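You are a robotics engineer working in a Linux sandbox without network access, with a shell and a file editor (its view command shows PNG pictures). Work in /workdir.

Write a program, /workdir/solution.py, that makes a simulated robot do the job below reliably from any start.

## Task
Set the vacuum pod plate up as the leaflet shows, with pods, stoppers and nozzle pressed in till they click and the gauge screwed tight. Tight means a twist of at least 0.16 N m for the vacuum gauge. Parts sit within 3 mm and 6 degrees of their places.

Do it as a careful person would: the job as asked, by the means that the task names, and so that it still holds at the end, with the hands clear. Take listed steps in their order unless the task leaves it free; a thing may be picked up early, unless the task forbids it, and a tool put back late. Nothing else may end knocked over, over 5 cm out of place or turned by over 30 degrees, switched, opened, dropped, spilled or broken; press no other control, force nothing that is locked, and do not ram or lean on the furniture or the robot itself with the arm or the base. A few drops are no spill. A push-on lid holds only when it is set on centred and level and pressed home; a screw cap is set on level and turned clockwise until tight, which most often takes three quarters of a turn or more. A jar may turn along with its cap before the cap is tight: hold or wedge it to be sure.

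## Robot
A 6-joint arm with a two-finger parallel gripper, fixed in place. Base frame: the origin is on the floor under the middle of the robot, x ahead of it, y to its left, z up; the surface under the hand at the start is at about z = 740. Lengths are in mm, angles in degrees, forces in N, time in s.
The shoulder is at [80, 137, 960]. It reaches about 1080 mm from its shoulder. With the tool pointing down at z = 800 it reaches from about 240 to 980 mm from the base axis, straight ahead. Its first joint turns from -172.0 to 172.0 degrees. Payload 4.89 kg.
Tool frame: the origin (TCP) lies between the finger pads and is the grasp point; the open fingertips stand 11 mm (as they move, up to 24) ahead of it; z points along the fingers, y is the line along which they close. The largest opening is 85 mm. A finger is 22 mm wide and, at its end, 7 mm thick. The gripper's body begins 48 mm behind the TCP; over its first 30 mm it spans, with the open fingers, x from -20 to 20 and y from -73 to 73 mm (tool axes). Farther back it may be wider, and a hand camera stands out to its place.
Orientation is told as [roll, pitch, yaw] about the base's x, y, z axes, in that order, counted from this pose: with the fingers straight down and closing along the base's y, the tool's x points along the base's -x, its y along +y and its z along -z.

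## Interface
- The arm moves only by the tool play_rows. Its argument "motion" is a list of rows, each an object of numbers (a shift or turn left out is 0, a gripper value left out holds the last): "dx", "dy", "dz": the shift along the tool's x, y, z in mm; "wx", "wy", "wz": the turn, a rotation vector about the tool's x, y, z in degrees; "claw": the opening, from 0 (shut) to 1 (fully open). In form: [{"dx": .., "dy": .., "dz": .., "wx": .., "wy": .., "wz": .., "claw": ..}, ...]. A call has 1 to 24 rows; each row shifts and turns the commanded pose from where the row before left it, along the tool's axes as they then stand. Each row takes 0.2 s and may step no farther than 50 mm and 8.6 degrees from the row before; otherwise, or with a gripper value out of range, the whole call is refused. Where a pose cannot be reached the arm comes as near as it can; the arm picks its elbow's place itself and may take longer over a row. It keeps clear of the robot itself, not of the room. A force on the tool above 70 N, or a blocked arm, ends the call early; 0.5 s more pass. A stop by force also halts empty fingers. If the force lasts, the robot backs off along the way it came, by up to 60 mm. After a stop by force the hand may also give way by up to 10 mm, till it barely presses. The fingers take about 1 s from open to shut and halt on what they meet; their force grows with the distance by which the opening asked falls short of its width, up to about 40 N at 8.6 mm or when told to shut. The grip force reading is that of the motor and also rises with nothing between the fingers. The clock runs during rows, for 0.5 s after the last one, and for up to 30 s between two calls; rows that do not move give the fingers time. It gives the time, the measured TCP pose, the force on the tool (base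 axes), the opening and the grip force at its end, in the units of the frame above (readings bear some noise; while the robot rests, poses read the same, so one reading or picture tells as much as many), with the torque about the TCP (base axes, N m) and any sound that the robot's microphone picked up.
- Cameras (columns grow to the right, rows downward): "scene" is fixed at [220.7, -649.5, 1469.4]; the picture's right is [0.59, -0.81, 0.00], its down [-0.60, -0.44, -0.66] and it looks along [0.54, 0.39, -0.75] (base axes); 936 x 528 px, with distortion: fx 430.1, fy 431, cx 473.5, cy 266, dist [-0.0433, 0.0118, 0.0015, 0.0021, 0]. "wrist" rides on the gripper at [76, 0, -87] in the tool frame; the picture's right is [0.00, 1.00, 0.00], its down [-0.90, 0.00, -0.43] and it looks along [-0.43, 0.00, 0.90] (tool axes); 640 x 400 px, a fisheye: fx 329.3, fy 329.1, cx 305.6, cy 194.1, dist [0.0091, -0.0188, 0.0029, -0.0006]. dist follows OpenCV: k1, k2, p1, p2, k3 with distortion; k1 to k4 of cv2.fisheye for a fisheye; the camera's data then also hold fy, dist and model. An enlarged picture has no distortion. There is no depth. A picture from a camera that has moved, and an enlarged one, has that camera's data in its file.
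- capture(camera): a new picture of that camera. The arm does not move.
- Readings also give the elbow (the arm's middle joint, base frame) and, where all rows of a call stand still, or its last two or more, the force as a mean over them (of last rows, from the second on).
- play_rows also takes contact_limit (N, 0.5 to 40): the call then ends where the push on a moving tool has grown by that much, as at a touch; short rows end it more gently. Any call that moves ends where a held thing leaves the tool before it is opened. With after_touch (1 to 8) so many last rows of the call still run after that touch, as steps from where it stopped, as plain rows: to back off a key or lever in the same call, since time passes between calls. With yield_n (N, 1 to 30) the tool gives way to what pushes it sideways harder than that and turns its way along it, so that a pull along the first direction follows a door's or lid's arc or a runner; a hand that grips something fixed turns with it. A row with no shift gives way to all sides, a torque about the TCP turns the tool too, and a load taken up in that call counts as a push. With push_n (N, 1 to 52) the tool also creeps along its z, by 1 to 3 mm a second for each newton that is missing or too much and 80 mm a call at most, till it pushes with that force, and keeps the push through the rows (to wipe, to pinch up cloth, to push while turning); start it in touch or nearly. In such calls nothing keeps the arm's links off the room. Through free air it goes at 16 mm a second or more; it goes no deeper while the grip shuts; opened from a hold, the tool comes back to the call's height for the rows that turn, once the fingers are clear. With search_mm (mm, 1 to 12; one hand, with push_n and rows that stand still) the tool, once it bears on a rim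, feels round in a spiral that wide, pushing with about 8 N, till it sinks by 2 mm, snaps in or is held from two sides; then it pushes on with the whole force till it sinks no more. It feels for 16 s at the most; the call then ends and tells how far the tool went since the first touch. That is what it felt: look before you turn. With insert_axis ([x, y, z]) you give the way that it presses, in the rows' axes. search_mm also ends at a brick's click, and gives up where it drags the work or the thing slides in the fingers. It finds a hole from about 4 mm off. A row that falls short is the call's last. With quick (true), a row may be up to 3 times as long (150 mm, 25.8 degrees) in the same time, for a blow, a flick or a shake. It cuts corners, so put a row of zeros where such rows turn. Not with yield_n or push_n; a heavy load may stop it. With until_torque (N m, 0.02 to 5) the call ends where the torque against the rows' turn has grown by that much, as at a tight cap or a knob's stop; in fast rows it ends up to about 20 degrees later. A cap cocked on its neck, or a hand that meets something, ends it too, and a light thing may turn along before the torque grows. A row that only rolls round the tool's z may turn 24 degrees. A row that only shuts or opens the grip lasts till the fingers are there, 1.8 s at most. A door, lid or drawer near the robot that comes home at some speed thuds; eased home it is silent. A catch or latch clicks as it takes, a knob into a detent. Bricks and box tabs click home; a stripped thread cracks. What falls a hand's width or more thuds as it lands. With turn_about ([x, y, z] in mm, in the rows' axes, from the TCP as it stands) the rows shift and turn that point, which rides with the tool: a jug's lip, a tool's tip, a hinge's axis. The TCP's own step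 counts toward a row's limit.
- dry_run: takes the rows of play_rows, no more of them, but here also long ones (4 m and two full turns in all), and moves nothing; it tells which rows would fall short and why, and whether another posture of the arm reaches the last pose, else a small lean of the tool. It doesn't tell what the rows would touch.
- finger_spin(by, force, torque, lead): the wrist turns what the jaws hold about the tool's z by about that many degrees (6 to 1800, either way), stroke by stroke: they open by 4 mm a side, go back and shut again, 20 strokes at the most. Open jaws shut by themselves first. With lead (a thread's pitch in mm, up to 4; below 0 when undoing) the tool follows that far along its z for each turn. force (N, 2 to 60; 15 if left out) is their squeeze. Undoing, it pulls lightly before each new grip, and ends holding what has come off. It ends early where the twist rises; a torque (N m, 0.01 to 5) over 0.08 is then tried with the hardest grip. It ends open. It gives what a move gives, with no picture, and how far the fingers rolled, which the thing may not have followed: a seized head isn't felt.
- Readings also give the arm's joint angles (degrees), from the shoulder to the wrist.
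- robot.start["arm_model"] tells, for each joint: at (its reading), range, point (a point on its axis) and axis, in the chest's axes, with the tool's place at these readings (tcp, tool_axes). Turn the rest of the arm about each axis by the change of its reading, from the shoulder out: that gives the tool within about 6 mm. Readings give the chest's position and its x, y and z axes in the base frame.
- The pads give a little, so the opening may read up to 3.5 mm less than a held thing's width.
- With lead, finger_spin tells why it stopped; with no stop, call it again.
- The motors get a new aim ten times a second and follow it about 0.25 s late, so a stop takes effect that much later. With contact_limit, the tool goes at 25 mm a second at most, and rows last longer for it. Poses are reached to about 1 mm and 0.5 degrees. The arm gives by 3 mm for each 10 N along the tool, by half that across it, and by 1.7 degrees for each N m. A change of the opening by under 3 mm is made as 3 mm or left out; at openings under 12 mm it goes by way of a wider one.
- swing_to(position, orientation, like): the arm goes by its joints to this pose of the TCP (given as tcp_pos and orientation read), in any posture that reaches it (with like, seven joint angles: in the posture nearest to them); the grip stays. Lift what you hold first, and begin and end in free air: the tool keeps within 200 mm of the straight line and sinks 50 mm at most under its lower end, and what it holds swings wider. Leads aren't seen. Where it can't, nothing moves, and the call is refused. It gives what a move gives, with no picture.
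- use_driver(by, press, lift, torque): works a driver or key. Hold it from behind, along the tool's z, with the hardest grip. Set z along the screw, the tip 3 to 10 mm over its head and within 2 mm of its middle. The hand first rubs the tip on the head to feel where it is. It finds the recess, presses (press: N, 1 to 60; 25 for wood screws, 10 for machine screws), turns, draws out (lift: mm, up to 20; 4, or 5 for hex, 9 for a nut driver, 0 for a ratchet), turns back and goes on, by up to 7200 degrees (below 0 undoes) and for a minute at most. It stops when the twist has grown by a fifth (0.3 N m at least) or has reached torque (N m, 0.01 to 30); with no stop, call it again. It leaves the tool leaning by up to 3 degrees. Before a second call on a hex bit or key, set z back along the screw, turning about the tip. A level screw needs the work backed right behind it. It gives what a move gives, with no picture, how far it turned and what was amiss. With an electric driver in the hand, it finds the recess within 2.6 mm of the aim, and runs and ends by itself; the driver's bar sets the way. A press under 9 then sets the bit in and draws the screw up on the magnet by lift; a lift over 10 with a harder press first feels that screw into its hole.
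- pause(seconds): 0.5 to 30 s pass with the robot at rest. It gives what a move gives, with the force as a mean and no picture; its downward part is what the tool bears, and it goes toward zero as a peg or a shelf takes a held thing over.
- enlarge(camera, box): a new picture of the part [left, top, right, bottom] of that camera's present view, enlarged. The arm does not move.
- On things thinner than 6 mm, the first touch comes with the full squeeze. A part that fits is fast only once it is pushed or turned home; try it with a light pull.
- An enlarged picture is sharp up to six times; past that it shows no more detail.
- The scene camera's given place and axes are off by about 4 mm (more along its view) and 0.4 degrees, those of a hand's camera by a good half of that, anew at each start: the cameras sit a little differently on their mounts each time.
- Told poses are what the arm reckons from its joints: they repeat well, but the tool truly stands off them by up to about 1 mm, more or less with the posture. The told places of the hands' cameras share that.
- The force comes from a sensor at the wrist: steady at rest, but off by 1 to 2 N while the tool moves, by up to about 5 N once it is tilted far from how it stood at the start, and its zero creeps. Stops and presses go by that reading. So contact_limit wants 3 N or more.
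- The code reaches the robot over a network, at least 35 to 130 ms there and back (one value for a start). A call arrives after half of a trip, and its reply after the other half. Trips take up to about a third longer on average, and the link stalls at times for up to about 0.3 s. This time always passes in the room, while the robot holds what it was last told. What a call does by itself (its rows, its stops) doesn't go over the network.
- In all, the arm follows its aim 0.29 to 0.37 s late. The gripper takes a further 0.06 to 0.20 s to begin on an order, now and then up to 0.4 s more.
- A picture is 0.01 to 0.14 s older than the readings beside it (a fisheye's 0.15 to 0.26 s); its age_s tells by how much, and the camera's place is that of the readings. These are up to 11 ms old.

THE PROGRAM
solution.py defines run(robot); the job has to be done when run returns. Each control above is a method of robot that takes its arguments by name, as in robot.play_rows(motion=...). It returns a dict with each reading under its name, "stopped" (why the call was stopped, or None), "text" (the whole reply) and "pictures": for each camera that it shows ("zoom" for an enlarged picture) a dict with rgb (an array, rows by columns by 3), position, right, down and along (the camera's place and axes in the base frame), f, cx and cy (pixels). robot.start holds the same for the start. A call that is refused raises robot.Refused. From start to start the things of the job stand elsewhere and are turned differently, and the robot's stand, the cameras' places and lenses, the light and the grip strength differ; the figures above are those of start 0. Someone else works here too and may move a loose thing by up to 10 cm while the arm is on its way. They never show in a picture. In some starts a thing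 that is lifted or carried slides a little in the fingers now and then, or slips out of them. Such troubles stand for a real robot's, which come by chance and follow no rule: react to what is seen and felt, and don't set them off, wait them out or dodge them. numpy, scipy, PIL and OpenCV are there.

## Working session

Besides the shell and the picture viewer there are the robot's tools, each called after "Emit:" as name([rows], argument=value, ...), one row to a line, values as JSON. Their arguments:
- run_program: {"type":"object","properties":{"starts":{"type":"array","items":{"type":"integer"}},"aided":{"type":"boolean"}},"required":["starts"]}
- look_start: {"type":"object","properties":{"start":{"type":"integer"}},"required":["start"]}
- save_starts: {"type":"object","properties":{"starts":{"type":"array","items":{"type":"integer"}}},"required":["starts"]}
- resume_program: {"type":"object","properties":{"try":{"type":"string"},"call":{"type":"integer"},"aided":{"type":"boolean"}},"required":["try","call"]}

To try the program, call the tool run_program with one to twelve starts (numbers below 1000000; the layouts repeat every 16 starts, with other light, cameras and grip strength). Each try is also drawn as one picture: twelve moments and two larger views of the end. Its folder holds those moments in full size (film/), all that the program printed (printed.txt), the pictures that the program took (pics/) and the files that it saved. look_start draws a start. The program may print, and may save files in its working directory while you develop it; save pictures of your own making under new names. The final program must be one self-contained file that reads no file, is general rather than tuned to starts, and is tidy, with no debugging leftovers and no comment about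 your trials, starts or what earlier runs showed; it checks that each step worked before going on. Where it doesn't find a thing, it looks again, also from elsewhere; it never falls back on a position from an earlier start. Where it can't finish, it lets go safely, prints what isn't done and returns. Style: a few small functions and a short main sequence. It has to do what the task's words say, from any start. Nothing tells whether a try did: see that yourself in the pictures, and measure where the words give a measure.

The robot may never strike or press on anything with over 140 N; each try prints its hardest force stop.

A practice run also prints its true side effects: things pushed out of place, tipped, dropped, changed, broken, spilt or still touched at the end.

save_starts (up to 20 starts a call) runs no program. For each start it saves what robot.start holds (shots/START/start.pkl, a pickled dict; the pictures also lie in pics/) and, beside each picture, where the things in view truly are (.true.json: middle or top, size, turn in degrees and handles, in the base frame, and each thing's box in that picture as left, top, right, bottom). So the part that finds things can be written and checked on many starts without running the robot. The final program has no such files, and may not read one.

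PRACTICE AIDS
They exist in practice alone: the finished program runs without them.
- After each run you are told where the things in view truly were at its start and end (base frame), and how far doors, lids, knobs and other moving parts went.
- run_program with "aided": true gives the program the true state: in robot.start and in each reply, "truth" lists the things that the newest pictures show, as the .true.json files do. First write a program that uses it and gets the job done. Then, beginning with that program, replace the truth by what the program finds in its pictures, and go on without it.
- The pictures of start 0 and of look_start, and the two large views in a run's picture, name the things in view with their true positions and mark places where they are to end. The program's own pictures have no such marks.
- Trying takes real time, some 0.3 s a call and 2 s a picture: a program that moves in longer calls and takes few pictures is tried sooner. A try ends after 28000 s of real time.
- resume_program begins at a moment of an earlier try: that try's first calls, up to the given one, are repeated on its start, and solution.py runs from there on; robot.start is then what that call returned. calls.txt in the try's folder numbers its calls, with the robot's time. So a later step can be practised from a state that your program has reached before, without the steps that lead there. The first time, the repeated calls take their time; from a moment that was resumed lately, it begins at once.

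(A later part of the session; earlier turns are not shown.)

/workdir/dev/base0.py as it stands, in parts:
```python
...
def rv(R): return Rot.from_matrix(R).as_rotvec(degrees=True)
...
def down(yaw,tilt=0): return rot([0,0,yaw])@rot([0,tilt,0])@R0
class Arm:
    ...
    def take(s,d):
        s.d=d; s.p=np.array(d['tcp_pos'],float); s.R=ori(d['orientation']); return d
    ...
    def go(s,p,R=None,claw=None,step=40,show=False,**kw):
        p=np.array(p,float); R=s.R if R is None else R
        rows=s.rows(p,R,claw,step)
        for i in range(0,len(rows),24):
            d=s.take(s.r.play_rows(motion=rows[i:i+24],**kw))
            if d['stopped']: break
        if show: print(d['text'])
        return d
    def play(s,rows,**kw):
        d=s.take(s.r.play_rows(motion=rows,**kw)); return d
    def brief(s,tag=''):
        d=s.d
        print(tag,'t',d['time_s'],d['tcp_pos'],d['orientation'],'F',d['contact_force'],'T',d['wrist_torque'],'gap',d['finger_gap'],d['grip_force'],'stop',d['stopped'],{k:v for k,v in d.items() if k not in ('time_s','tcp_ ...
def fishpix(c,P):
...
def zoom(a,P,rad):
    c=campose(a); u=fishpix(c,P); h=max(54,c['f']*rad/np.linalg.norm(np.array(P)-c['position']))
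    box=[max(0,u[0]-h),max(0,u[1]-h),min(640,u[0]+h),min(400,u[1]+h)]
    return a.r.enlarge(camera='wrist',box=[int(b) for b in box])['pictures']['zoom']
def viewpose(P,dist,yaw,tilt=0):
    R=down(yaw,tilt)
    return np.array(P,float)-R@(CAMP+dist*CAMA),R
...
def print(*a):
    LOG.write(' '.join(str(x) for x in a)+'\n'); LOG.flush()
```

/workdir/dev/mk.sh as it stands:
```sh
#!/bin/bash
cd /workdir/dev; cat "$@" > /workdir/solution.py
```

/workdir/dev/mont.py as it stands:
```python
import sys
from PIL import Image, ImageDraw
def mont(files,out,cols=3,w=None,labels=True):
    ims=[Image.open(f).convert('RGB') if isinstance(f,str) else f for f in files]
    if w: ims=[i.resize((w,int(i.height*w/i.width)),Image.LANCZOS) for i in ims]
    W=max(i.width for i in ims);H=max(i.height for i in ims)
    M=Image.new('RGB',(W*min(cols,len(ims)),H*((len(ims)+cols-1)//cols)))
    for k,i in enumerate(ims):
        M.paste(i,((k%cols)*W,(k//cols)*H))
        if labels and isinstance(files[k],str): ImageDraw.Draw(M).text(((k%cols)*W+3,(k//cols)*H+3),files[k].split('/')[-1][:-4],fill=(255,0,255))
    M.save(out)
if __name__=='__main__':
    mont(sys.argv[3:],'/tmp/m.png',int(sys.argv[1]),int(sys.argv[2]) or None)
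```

View /tmp/m.png

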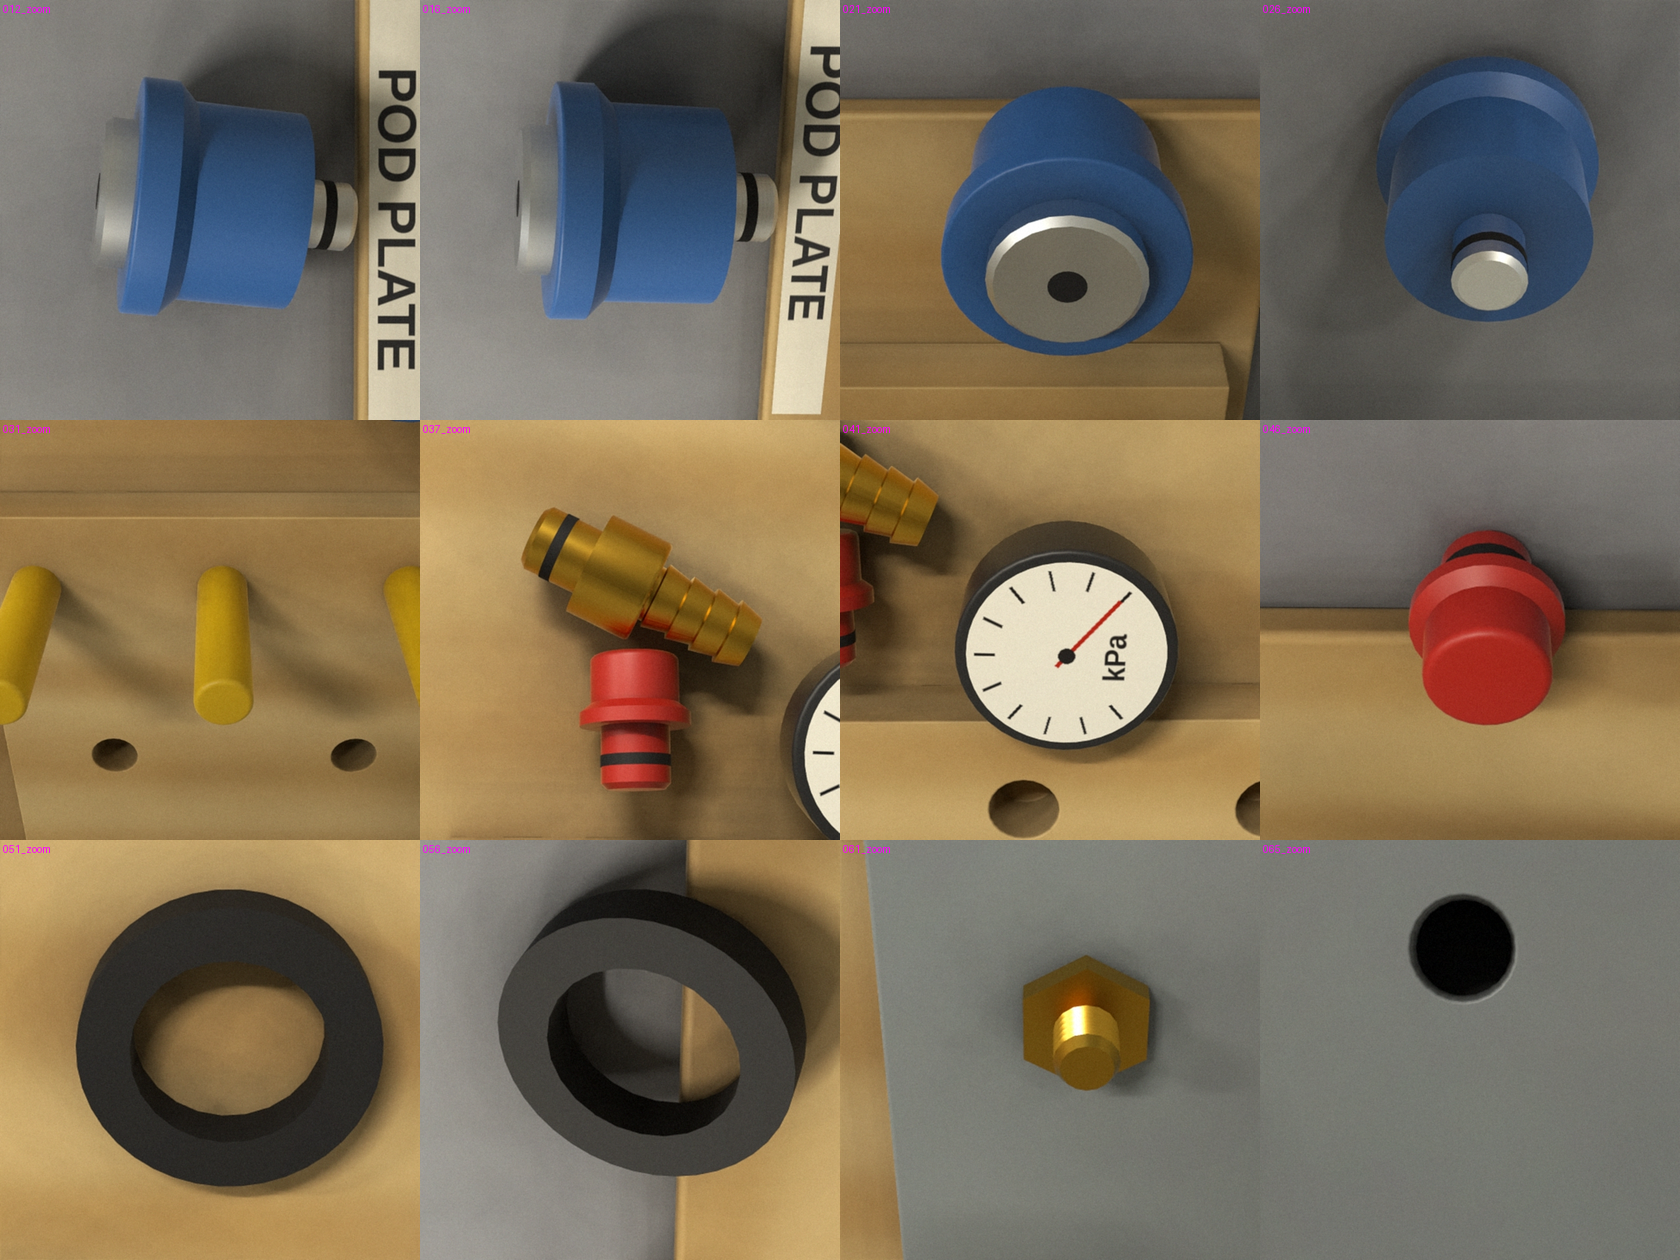

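```bash
cd /workdir/dev; cat > rect.py <<'E'
import numpy as np, cv2, json
from PIL import Image
def load(path):
    c=json.load(open(path[:-4]+'.json')); c={k:(np.array(v) if isinstance(v,list) else v) for k,v in c.items()}
    c['rgb']=np.array(Image.open(path).convert('RGB')); return c
def proj(c,P):
    q=np.asarray(P,float)-c['position']; x,y,z=q@c['right'],q@c['down'],q@c['along']
    if c.get('model')=='fisheye':
        r=np.hypot(x,y); t=np.arctan2(r,z); k=c['dist']; td=t*(1+k[0]*t**2+k[1]*t**4+k[2]*t**6+k[3]*t**8)
        return np.stack([c['cx']+c['f']*td*x/r,c['cy']+c['fy']*td*y/r],-1)
    x=x/z;y=y/z
    if c.get('model')=='radial':
        k=c['dist']; r2=x*x+y*y; s=1+k[0]*r2+k[1]*r2**2+k[4]*r2**3
        x,y=x*s+2*k[2]*x*y+k[3]*(r2+2*x*x),y*s+k[2]*(r2+2*y*y)+2*k[3]*x*y
    return np.stack([c['cx']+c['f']*x,c['cy']+c.get('fy',c['f'])*y],-1)
def rect(c,O,u,v,hu,hv,s=10,grid=5):
    a=np.arange(-hu*s,hu*s)/s; b=np.arange(-hv*s,hv*s)/s
    P=np.array(O,float)+a[None,:,None]*np.array(u,float)+b[:,None,None]*np.array(v,float)
    m=proj(c,P).astype(np.float32)
    im=cv2.remap(c['rgb'],m[...,0],m[...,1],cv2.INTER_LINEAR)
    if grid:
        o=im.copy()
        for x in range(-int(hu//grid)*grid,int(hu)+1,grid):
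            X=int((x+hu)*s); cv2.line(o,(X,0),(X,o.shape[0]),(0,255,0),1); cv2.putText(im,str(x),(X-8,10),0,0.35,(255,255,255))
        for y in range(-int(hv//grid)*grid,int(hv)+1,grid):
            Y=int((y+hv)*s); cv2.line(o,(0,Y),(o.shape[1],Y),(0,255,0),1); cv2.putText(im,str(y),(0,Y+3),0,0.35,(255,255,255))
        im=cv2.addWeighted(im,.7,o,.3,0)
    return im
def unit(v): v=np.array(v,float); return v/np.linalg.norm(v)
def side(c,O,ax,hu,hv,s=10):
    ax=unit(ax); w=unit(np.cross(ax,np.array(O)-c['position']))
    return rect(c,O,ax,w,hu,hv,s)
E
python3 - <<'E'
from rect import *
from mont import mont
d='../runs/004_start0/pics/'
def ax(az,tilt): az,t=np.radians([az,tilt]); return [np.sin(t)*np.cos(az),np.sin(t)*np.sin(az),np.cos(t)]
a=side(load(d+'012_zoom.png'),[433,-56,764],ax(185,82),35,30)
b=side(load(d+'037_zoom.png'),[642,-404,761],ax(63,91),35,30)
c=side(load(d+'037_zoom.png'),[671,-405,761],ax(180,103),35,30)
e=rect(load(d+'051_zoom.png'),[577,-338,759],[1,0,0],[0,1,0],35,30)
mont([Image.fromarray(x) for x in (a,b,c,e)],'/tmp/m.png',2)
E
```

```text
(no output)
```

View /tmp/m.png

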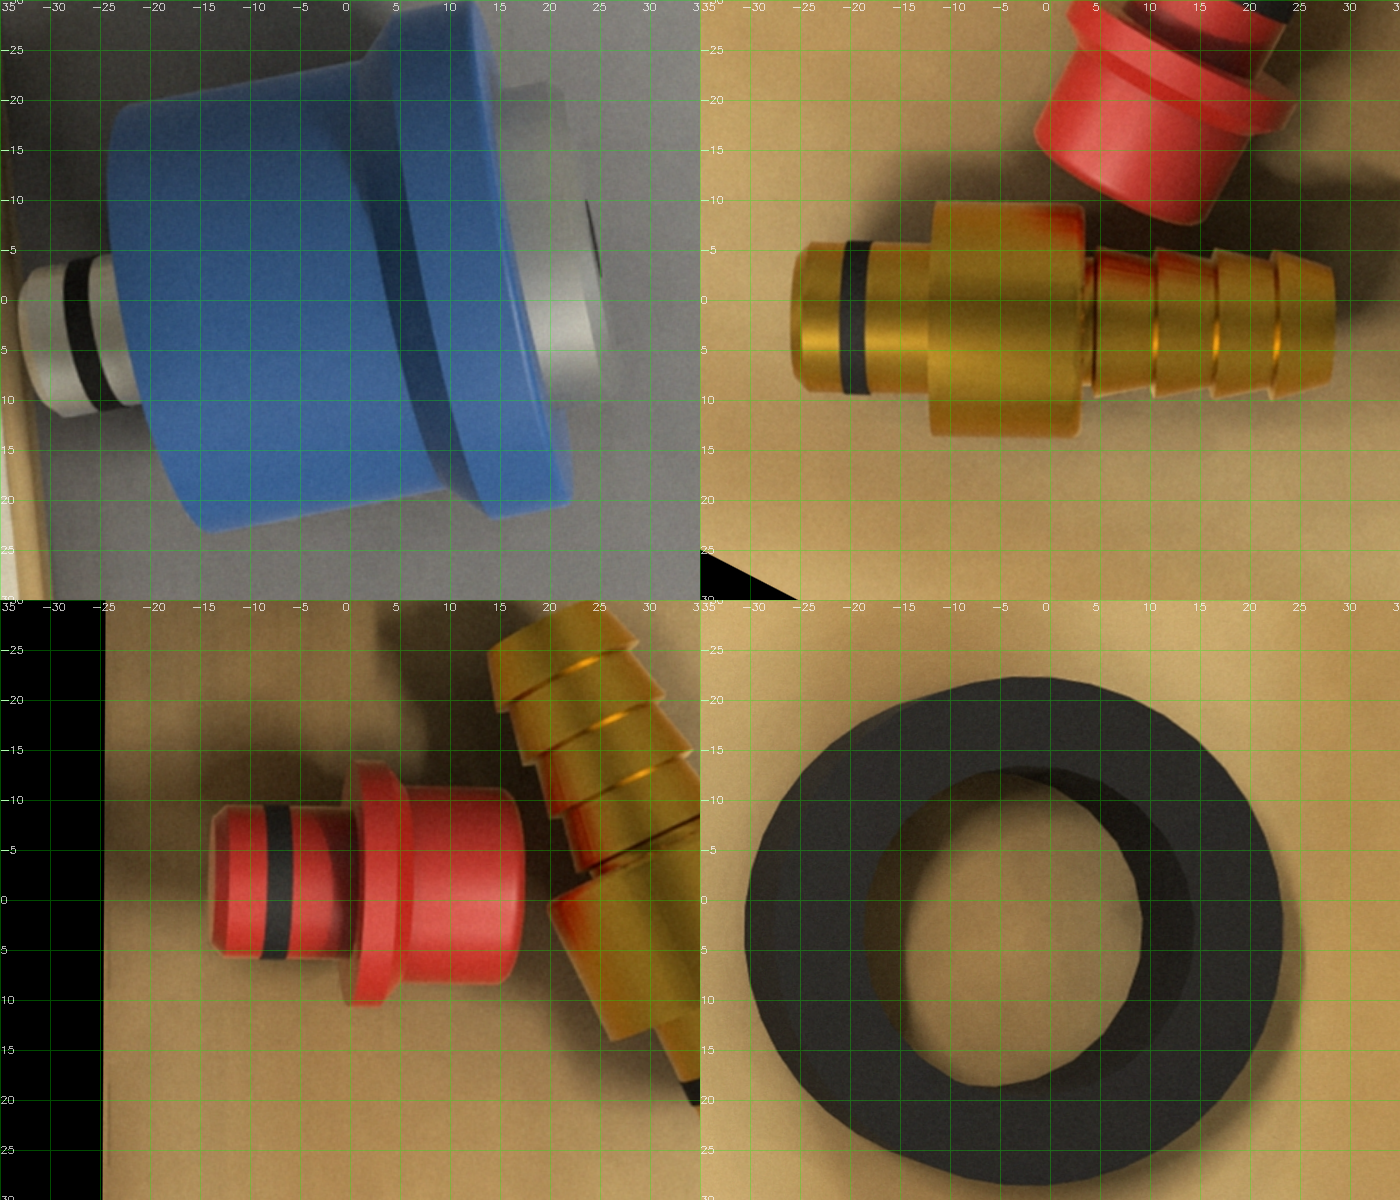

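```bash
cd /workdir/dev && cat > e3.py <<'E'
def spix(c,P):
    q=np.array(P,float)-c['position']; return np.array([c['cx']+c['f']*(q@c['right'])/(q@c['along']),c['cy']+c['fy']*(q@c['down'])/(q@c['along'])])
def run(robot):
    a=Arm(robot); pics=[]
    C=np.array([620,-60,774.])
    def keep(z,name):
        z['name']=name; z['p']=a.p.copy(); z['R']=a.R.copy(); z['q']=a.d['joint angles']; z['gap']=a.d['finger_gap']; pics.append(z)
    a.go([600,-60,1000],down(0))
    for yaw,tilt,dist in ((0,10,330),(0,-15,330),(0,35,330),(-70,10,330),(-140,10,330),(-140,35,330),(70,10,330),(140,10,330),(140,35,330),(140,-5,330),(0,10,420)):
        p,R=viewpose(C,dist,yaw,tilt); p=p+R[:,0]*25
        if abs(rv(a.R.T@R)[2])>100: a.go(p,down(0,10))
        a.go(p,R); robot.pause(seconds=0.5); a.take(robot.pause(seconds=0.5)); a.brief('plate'); keep(zoom(a,C,185),'plate')
    sc=robot.start['pictures']['scene']
    P=np.array([560,-300,1080.])
    v=P+[0,0,60]-sc['position']; v/=np.linalg.norm(v); z=np.array([0,0,-1.])+v*v[2]; z/=np.linalg.norm(z)
    for name,R in (('side',np.c_[np.cross(v,z),v,z]),('front',np.c_[-v,np.cross(z,-v),z])):
        a.go(P,R)
        for claw in (1,0.5,0):
            a.play([{'claw':claw}]); a.brief(name)
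            u=spix(sc,P-z*80); keep(robot.enlarge(camera='scene',box=[int(u[0]-130),int(max(0,u[1]-110)),int(u[0]+130),int(u[1]+110)])['pictures']['zoom'],name)
            if name=='side':
                keep(robot.enlarge(camera='wrist',box=[160,140,460,400])['pictures']['zoom'],'fingers')
    pickle.dump(pics,open('pics.pkl','wb'))
E
./mk.sh base0.py e3.py
```

```text
(no output)
```

Emit:
run_program(starts=[0])

```text
start 0: the program ran to its end; ended at 70 s after 64 calls; force stops 0; side effects: none; picture: runs/005_start0/film.png
truly, at the start (base frame, mm): seal ring middle [459.0, -315.0, 752.0], turned 148.0 degrees; seal ring middle [466.0, -186.0, 754.0], turned -166.0 degrees; seal ring middle [555.0, -462.0, 753.0], turned -159.0 degrees; seal ring middle [577.0, -338.0, 754.0], turned 86.0 degrees; stop pin middle [565.0, 300.0, 788.0], turned -90.0 degrees; stop pin middle [565.0, 240.0, 788.0], turned -90.0 degrees; stop pin middle [565.0, 180.0, 788.0], turned -90.0 degrees; vacuum pod middle [472.0, 285.0, 777.0], turned 27.0 degrees; vacuum pod middle [647.0, 427.0, 768.0], turned 27.0 degrees; vacuum pod middle [433.0, -56.0, 764.0], turned -101.0 degrees; vacuum pod middle [796.0, 253.0, 764.0], turned 82.0 degrees; port stopper middle [671.0, -405.0, 761.0], turned 103.0 degrees; port stopper middle [456.0, -413.0, 755.0], turned 177.0 degrees; hose nozzle middle [642.0, -404.0, 761.0], turned 153.0 degrees; vacuum gauge middle [676.0, -350.0, 765.0], turned 178.0 degrees; pod plate middle [620.0, -60.0, 770.0], turned -90.0 degrees
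truly, at the end (base frame, mm): seal ring middle [459.0, -315.0, 752.0], turned 148.0 degrees; seal ring middle [466.0, -186.0, 754.0], turned -166.0 degrees; seal ring middle [555.0, -462.0, 753.0], turned -159.0 degrees; seal ring middle [577.0, -338.0, 754.0], turned 86.0 degrees; stop pin middle [565.0, 300.0, 788.0], turned -90.0 degrees; stop pin middle [565.0, 240.0, 788.0], turned -90.0 degrees; stop pin middle [565.0, 180.0, 788.0], turned -90.0 degrees; vacuum pod middle [472.0, 285.0, 777.0], turned 27.0 degrees; vacuum pod middle [647.0, 427.0, 768.0], turned 27.0 degrees; vacuum pod middle [433.0, -56.0, 764.0], turned -101.0 degrees; vacuum pod middle [796.0, 253.0, 764.0], turned 82.0 degrees; port stopper middle [671.0, -405.0, 761.0], turned 103.0 degrees; port stopper middle [456.0, -413.0, 755.0], turned 177.0 degrees; hose nozzle middle [642.0, -404.0, 761.0], turned 153.0 degrees; vacuum gauge middle [676.0, -350.0, 765.0], turned 178.0 degrees; pod plate middle [620.0, -60.0, 770.0], turned -90.0 degrees
```

```bash
cd /workdir/dev; python3 - <<'E'
import pickle,glob
from rect import *
from mont import mont
d=sorted(glob.glob('../runs/*'))[-1]; print(d)
P=pickle.load(open(d+'/pics.pkl','rb'))
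o=[]
for c in P:
    R=c['R']
    if c['name']=='side' and c['gap']>80 or c['name']=='side' and c['gap']<5: o.append(rect(c,c['p']-100*R[:,2],R[:,0],R[:,2],120,140,3,20))
    if c['name']=='front': o.append(rect(c,c['p']-100*R[:,2],R[:,1],R[:,2],120,140,3,20))
mont([Image.fromarray(x) for x in (o[0],o[2])],'/tmp/m.png',2)
mont([Image.fromarray(x) for x in (o[3],o[4])],'/tmp/m2.png',2)
E
```

```text
../runs/005_start0
```

View /tmp/m.png

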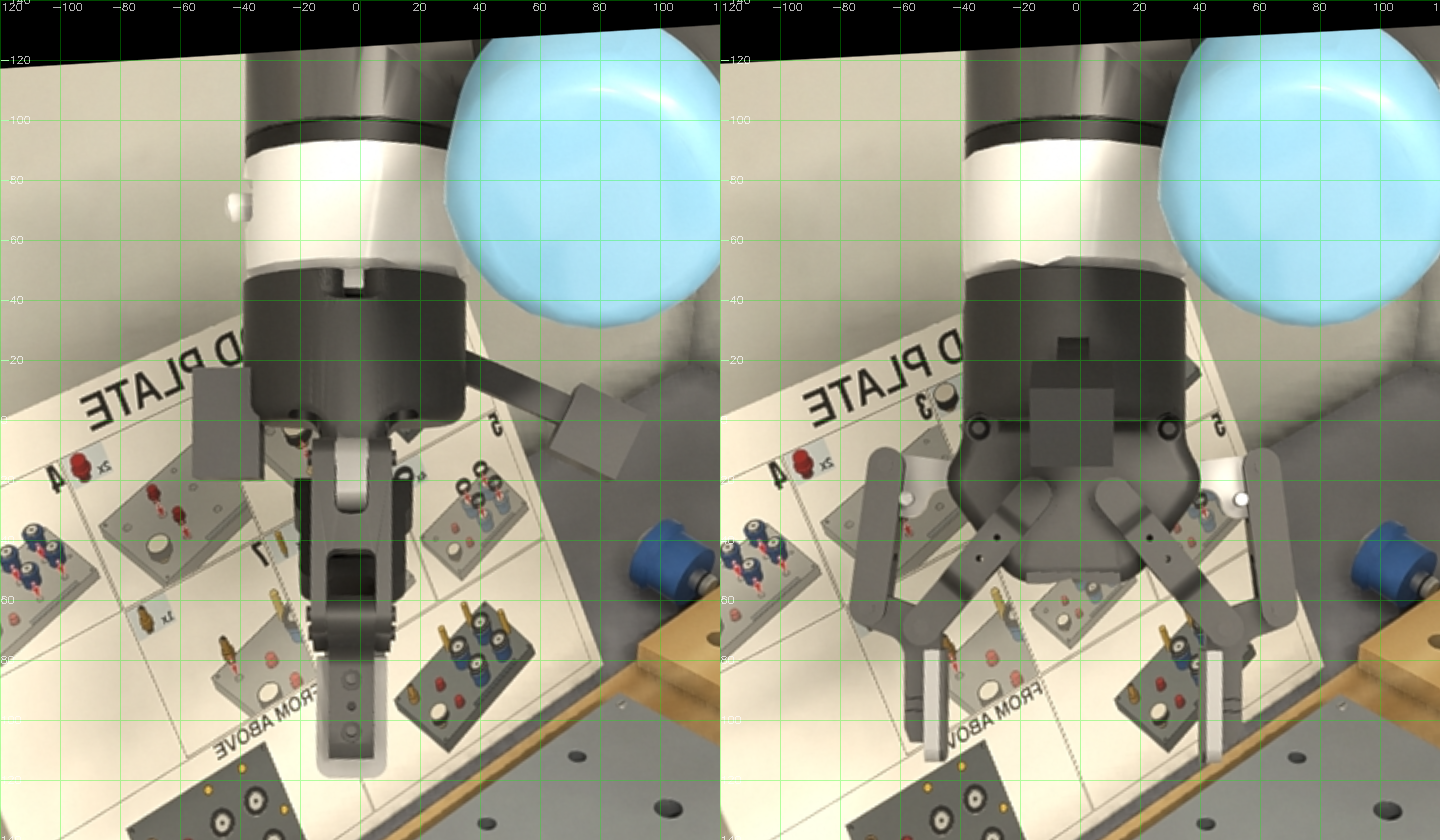

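```bash
cd /workdir/dev; cat > ba.py <<'E'
import pickle,glob,sys
from rect import *
from mont import mont
from scipy.optimize import least_squares
from scipy.spatial.transform import Rotation as Rot
from scipy.ndimage import map_coordinates
d=sys.argv[1]
P=[c for c in pickle.load(open(d+'/pics.pkl','rb')) if c['name']=='plate']
im=rect(P[0],[620,-60,774],[0,-1,0],[-1,0,0],170,120,3,20)
im2=rect(P[5],[620,-60,774],[0,-1,0],[-1,0,0],170,120,3,20)
mont([Image.fromarray(x) for x in (im,im2)],'/tmp/m.png',1)
for c in P:
    Rc=np.c_[c['right'],c['down'],c['along']]
    print(np.round(c['R'].T@(c['position']-c['p']),2),np.round((c['R'].T@Rc)[:,2],4),np.round((c['R'].T@Rc)[:,0],4),c['f'])
E
python3 ba.py ../runs/005_start0
```

```text
[ 75.5    0.3  -86.51] [-4.301e-01 -6.000e-04  9.027e-01] [-8.e-04  1.e+00  4.e-04] 451.1
[ 75.97  -0.15 -86.61] [-4.299e-01  8.000e-04  9.028e-01] [ 8.e-04  1.e+00 -5.e-04] 451.1
[ 75.36   0.46 -86.53] [-4.306e-01 -5.000e-04  9.025e-01] [-6.e-04  1.e+00  3.e-04] 451.1
[ 75.75   0.16 -86.57] [-4.305e-01  1.000e-04  9.025e-01] [7.e-04 1.e+00 1.e-04] 452.7
[ 7.574e+01 -5.000e-02 -8.646e+01] [-4.305e-01 -4.000e-04  9.026e-01] [0.e+00 1.e+00 4.e-04] 451.1
[ 75.34   0.11 -86.78] [-4.306e-01 -4.000e-04  9.025e-01] [7.e-04 1.e+00 8.e-04] 452.7
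[ 75.51  -0.19 -86.6 ] [-4.302e-01  9.000e-04  9.028e-01] [ 8.e-04  1.e+00 -6.e-04] 452.6
[ 75.65  -0.67 -86.39] [-0.4304  0.0013  0.9026] [ 6.0e-04  1.0e+00 -1.3e-03] 453.6
[ 75.26  -0.15 -86.47] [-4.311e-01 -1.000e-04  9.023e-01] [2.000e-04 9.999e-01 2.000e-04] 450.3
[ 7.579e+01  4.000e-02 -8.663e+01] [-4.297e-01 -1.000e-04  9.030e-01] [-7.e-04  1.e+00 -3.e-04] 447.8
[ 75.51   0.4  -86.5 ] [-4.293e-01 -4.000e-04  9.031e-01] [7.e-04 1.e+00 8.e-04] 641.5
```

View /tmp/m.png

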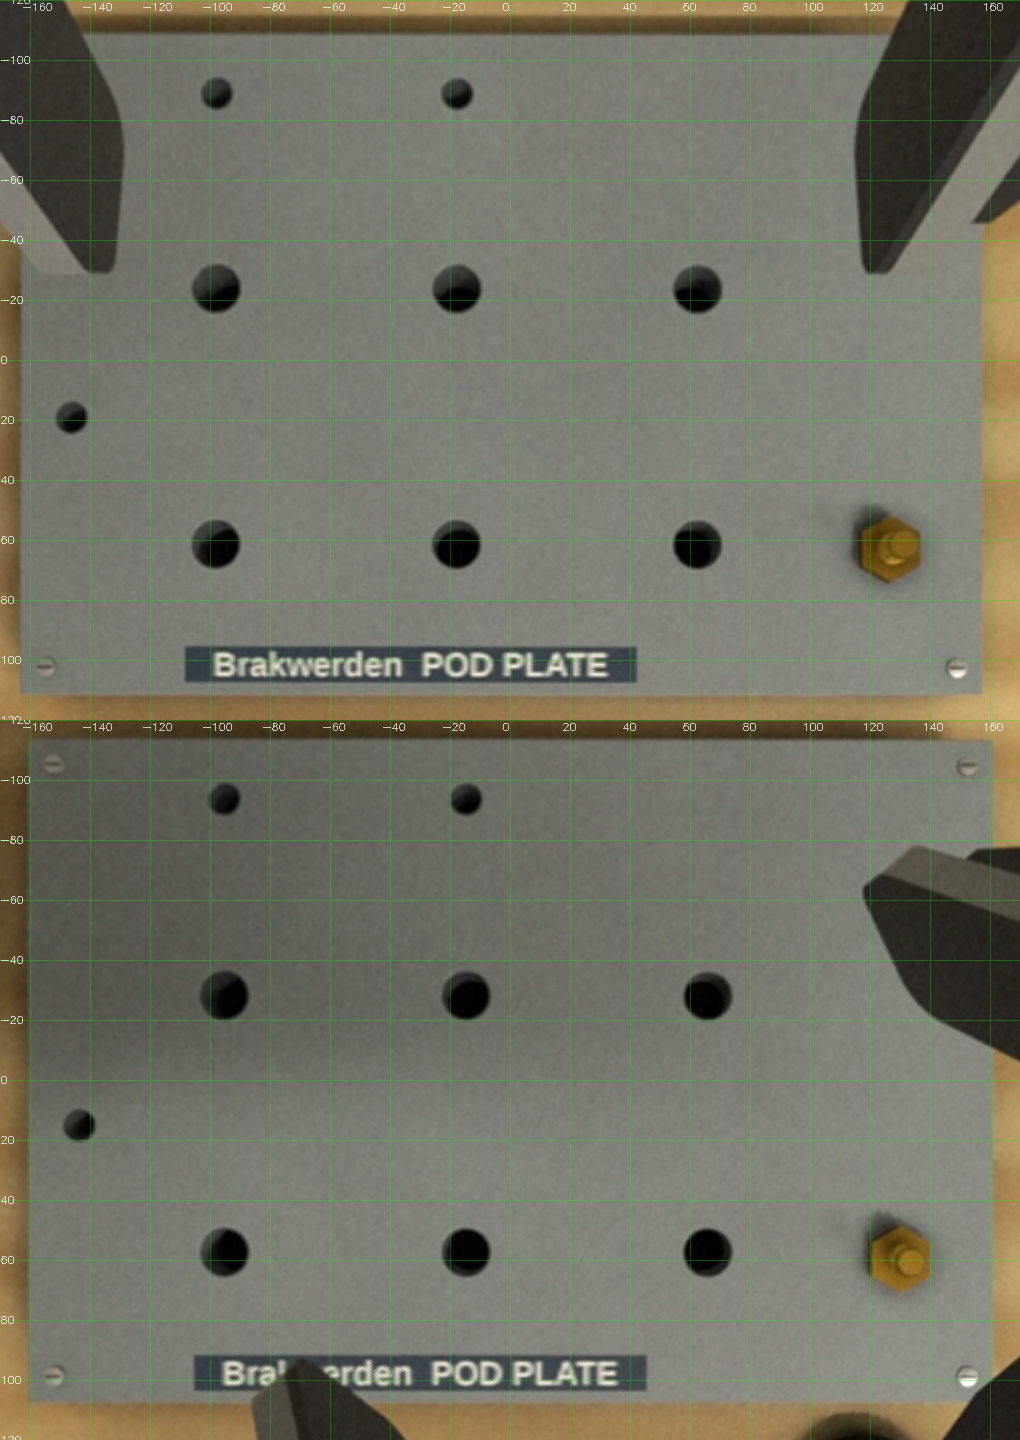

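```bash
cd /workdir/dev; cat > ba.py <<'E'
import pickle,glob,sys
from rect import *
from scipy.optimize import least_squares
from scipy.spatial.transform import Rotation as Rot
from scipy.ndimage import map_coordinates, gaussian_filter
np.set_printoptions(suppress=True,precision=2,linewidth=150)
d=sys.argv[1]
P=[c for c in pickle.load(open(d+'/pics.pkl','rb')) if c['name']=='plate']
H=np.array([[-95,-60,8],[-15,-60,8],[65,-60,8],[-95,25,8],[-15,25,8],[65,25,8],[130,60,8],[-95,90,5.3],[-15,90,5.3],[-143.5,-17.5,5.3]])
W=lambda h,z=774: np.array([620+h[1],-60-h[0],z])
obs=[]
for i,c in enumerate(P):
    for j,h in enumerate(H):
        im=rect(c,W(h),[1,0,0],[0,1,0],20,20,5,0).astype(float).mean(2)
        yy,xx=np.mgrid[-20:20:.2,-20:20:.2]; rr=np.hypot(xx,yy)
        bg=np.median(im[(rr>15)&(rr<19)]); 
        if bg<50 or im[(rr>15)&(rr<19)].std()>0.1*bg: continue
        m=(im<0.8*bg)&(rr<15)
        if abs(m.sum()/25/(np.pi*h[2]**2)-1)>.25: continue
        ce=np.array([xx[m].mean(),yy[m].mean()]); an=np.linspace(0,2*np.pi,48,endpoint=False); n=np.c_[np.cos(an),np.sin(an)]
        t=np.arange(h[2]-1.6,h[2]+1.6,.05); pts=ce+n[:,None]*t[None,:,None]
        pr=map_coordinates(gaussian_filter(im,1.5),[(pts[...,1]+20)*5,(pts[...,0]+20)*5],order=3); g=np.gradient(pr,axis=1); k=g.argmax(1)
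        E=ce+n*t[k][:,None]
        s=least_squares(lambda x:np.linalg.norm(E-x[:2],axis=1)-x[2],[*ce,h[2]],loss='soft_l1',f_scale=.1)
        obs.append((i,j,proj(c,W(h)+[*s.x[:2],0]),s.x[2]))
def cam(c,x):
    Rc=np.c_[c['right'],c['down'],c['along']]; R2=Rc@Rot.from_rotvec(x[3:6],degrees=True).as_matrix()
    return dict(c,position=c['position']+c['R']@x[:3],right=R2[:,0],down=R2[:,1],along=R2[:,2])
def res(x):
    cs=[cam(c,x) for c in P]; h=x[7:].reshape(-1,2)
    return np.concatenate([(proj(cs[i],W(h[j],x[6]))-u)*330/cs[i]['f'] for i,j,u,r in obs])
s=least_squares(res,np.r_[np.zeros(6),774,H[:,:2].ravel()])
print(len(obs),s.x[:7],np.sqrt(np.mean(s.fun**2)))
for j,h in enumerate(s.x[7:].reshape(-1,2)): print(h,np.mean([o[3] for o in obs if o[1]==j]).round(2),sum(o[1]==j for o in obs))
r=s.fun.reshape(-1,2)
for i in range(len(P)):
    k=[n for n,o in enumerate(obs) if o[0]==i]; print(i,len(k),r[k].mean(0),r[k].std(0))
print(np.sqrt(np.diag(np.linalg.inv(s.jac.T@s.jac)))[:7]*0.2)
np.save('cal0.npy',s.x[:6])
E
python3 ba.py ../runs/005_start0
```

```text
102 [ -0.08  -2.38  -1.67  -0.17  -0.02  -0.04 776.94] 0.096925650752268
[-95.28 -60.21] 7.95 11
[-15.21 -60.25] 7.94 11
[ 64.84 -60.28] 7.95 11
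[-95.25  24.86] 7.95 11
[-15.2   24.81] 7.93 11
[64.88 24.76] 7.94 11
[127.95  59.74] 7.96 5
[-95.21  89.91] 5.15 11
[-15.16  89.85] 5.14 11
[-143.3  -18.1] 5.15 9
0 9 [-0.11 -0.05] [0.05 0.05]
1 9 [-0.    0.03] [0.04 0.05]
2 9 [0.02 0.14] [0.02 0.06]
3 10 [-0.02 -0.02] [0.04 0.06]
4 8 [ 0.06 -0.01] [0.03 0.05]
5 9 [ 0.07 -0.04] [0.1  0.11]
6 10 [0.17 0.02] [0.04 0.04]
7 10 [0.09 0.08] [0.02 0.02]
8 9 [-0.1  -0.07] [0.08 0.05]
9 10 [-0.11  0.02] [0.06 0.04]
10 9 [-0.09 -0.12] [0.03 0.05]
[0.8  0.28 1.36 0.04 0.04 0.11 0.08]
```

```bash
cd /workdir/dev; cat > truth.py <<'E'
import json,numpy as np
def things(i,cam='scene'): return json.load(open(f'/workdir/shots/{i}/pics/000_{cam}.true.json'))['things']
def frame(i):
    pins=[t for t in things(i%16) if t['name']=='stop pin']; a=np.radians(pins[0]['yaw'])
    u=np.array([np.cos(a),np.sin(a),0]); v=np.array([-np.sin(a),np.cos(a),0])
    c=np.mean([p['centre'] for p in pins],0)+300*u+55*v; c[2]=0
    return c,u,v
E
python3 - <<'E'
from rect import *
from truth import *
from mont import mont
o=[]
for i in range(16):
    c,u,v=frame(i); print(i,c[:2].round(),'base in plate frame',np.round([-c@u,-c@v]))
    if i in (0,5,12,15): o.append(Image.fromarray(rect(load(f'../shots/{i}/pics/000_scene.png'),c+[0,0,740],u,-v,750,500,0.5,100)))
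mont(o,'/tmp/m.png',2)
import collections
T=collections.defaultdict(list)
for i in range(16):
    c,u,v=frame(i)
    for t in things(i): T[t['name']].append((int((t['centre']-c)@u),int((t['centre']-c)@v),t['tilt']))
for k in ('vacuum pod','port stopper','hose nozzle','vacuum gauge','seal ring'):
    a=np.array(T[k]); print(k,a.min(0),a.max(0))
print(sorted(T['hose nozzle'])); print(sorted(x for x in T['vacuum pod'] if x[2]))
E
```

```text
0 [620. -60.] base in plate frame [ -60. -620.]
1 [620. -60.] base in plate frame [ -60. -620.]
2 [620. -10.] base in plate frame [ -10. -620.]
3 [ 720. -160.] base in plate frame [-160. -720.]
4 [620. -60.] base in plate frame [ -60. -620.]
5 [622. 396.] base in plate frame [-160. -720.]
6 [720. -10.] base in plate frame [ -10. -720.]
7 [620.  40.] base in plate frame [  40. -620.]
8 [ 620. -160.] base in plate frame [-160. -620.]
9 [620. -60.] base in plate frame [ -60. -620.]
10 [720. -60.] base in plate frame [ -60. -720.]
11 [620. -10.] base in plate frame [ -10. -620.]
12 [620.  40.] base in plate frame [  40. -620.]
13 [ 670. -160.] base in plate frame [-160. -670.]
14 [ 670. -110.] base in plate frame [-110. -670.]
15 [ 670. -110.] base in plate frame [-110. -670.]
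vacuum pod [-543 -187    0] [ -4 178 180]
port stopper [ 101 -170    0] [483 224 180]
hose nozzle [ 193 -110   91] [504 249  91]
vacuum gauge [  64 -188    0] [396  55  91]
seal ring [ -41 -165    0] [407  50  21]
[(193, 131, 91), (219, -110, 91), (231, -19, 91), (247, 47, 91), (249, 228, 91), (264, 63, 91), (264, 220, 91), (268, 62, 91), (286, 249, 91), (306, 238, 91), (344, 21, 91), (345, -42, 91), (351, 64, 91), (379, -73, 91), (389, 204, 91), (504, 145, 91)]
[(-543, 43, 82), (-500, 108, 180), (-494, 124, 180), (-492, 9, 180), (-491, 118, 180), (-487, 27, 180), (-485, -4, 180), (-484, 23, 180), (-436, 53, 82), (-432, 117, 82), (-425, 168, 82), (-423, 171, 82), (-395, 178, 82), (-313, 176, 82), (-312, 178, 82), (-309, -182, 82), (-271, 178, 82), (-262, 178, 82), (-261, 177, 82), (-4, -187, 82)]
```

View /tmp/m.png

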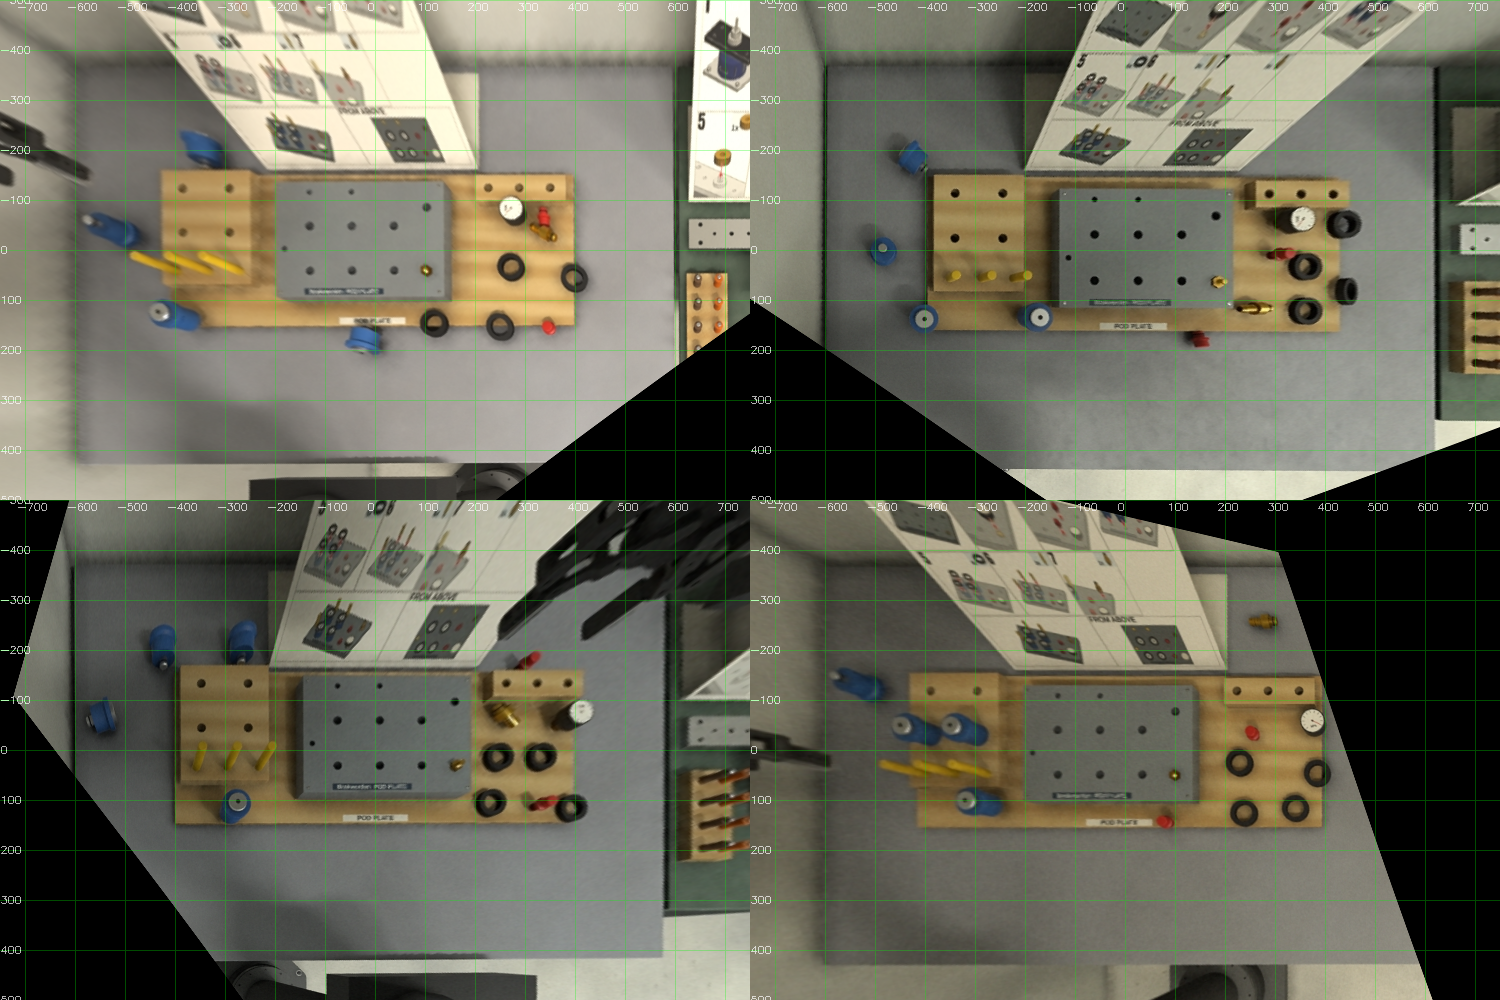

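```bash
cd /workdir/dev; cat > /tmp/t.py <<'E'
import sys; sys.path.insert(0,'/workdir/dev')
from rect import *
from truth import *
from mont import mont
from scipy.optimize import least_squares
S={i:load(f'/workdir/shots/{i}/pics/000_scene.png') for i in range(16)}
def W(i,p): c,u,v=frame(i); p=np.array(p,float); return c+p[...,:1]*u+p[...,1:2]*v+p[...,2:]*[0,0,1]
def tri(name,obs):
    s=least_squares(lambda p:np.concatenate([proj(S[i],W(i,p))-u for i,u in obs]),[0,200,1000]); print(name,s.x.round(),s.fun.round(1))
tri('leaf TL',[(0,(380,74)),(5,(463,84)),(12,(201,97)),(10,(815,52))])
tri('leaf TR',[(0,(526,124)),(5,(636,17)),(12,(388,19)),(7,(110,149))])
tri('leaf BL',[(0,(357,190)),(5,(503,233)),(12,(305,251))])
tri('leaf BR',[(0,(486,255)),(10,(759,307)),(1,(500,270))])
tri('shelf L',[(8,(107,47)),(6,(699,88))])
def box(a,b): 
    P=np.array([[x,y,z] for x in(a[0],b[0]) for y in(a[1],b[1]) for z in (a[2],b[2])],float)
    return [(P[i],P[j]) for i in range(8) for j in range(i) if bin(i^j).count('1')==1]
E=box((-400,-155,740),(400,145,749))+box((-160,-110,749),(160,110,777))+box((-395,-80,749),(-205,140,767))+box((215,85,749),(385,125,767))+box((-600,-430,700),(600,370,740))+box((-560,150,1370),(560,375,1395))
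o=[]
for i in (8,6):
    im=S[i]['rgb'].copy()
    for a,b in E:
        p=W(i,np.linspace(a,b,30)); q=(p-S[i]['position'])@S[i]['along']; u=proj(S[i],p[q>150])
        if len(u)>1: cv2.polylines(im,[np.int32(u*8)],False,(255,0,255),1,cv2.LINE_AA,3)
    o.append(Image.fromarray(im))
mont(o,'/tmp/m.png',1)
E
python3 /tmp/t.py
```

```text
leaf TL [-206.  314. 1004.] [ 2.9 -1.6 -2.6  1.3  1.2 -3.7 -3.4  0.9]
leaf TR [ 207.  304. 1006.] [-1.1  1.  -3.1  2.7  3.6 -3.1 -1.7 -1.7]
leaf BL [-209.  164.  746.] [ 0.3 -2.8 -2.9  0.4  3.5  0.2]
leaf BR [210. 176. 740.] [ 1.  -2.4 -0.7 -0.1 -0.4  1.6]
shelf L [-514.   86. 1407.] [ 1.4  0.3 -2.7 -2.5]
```

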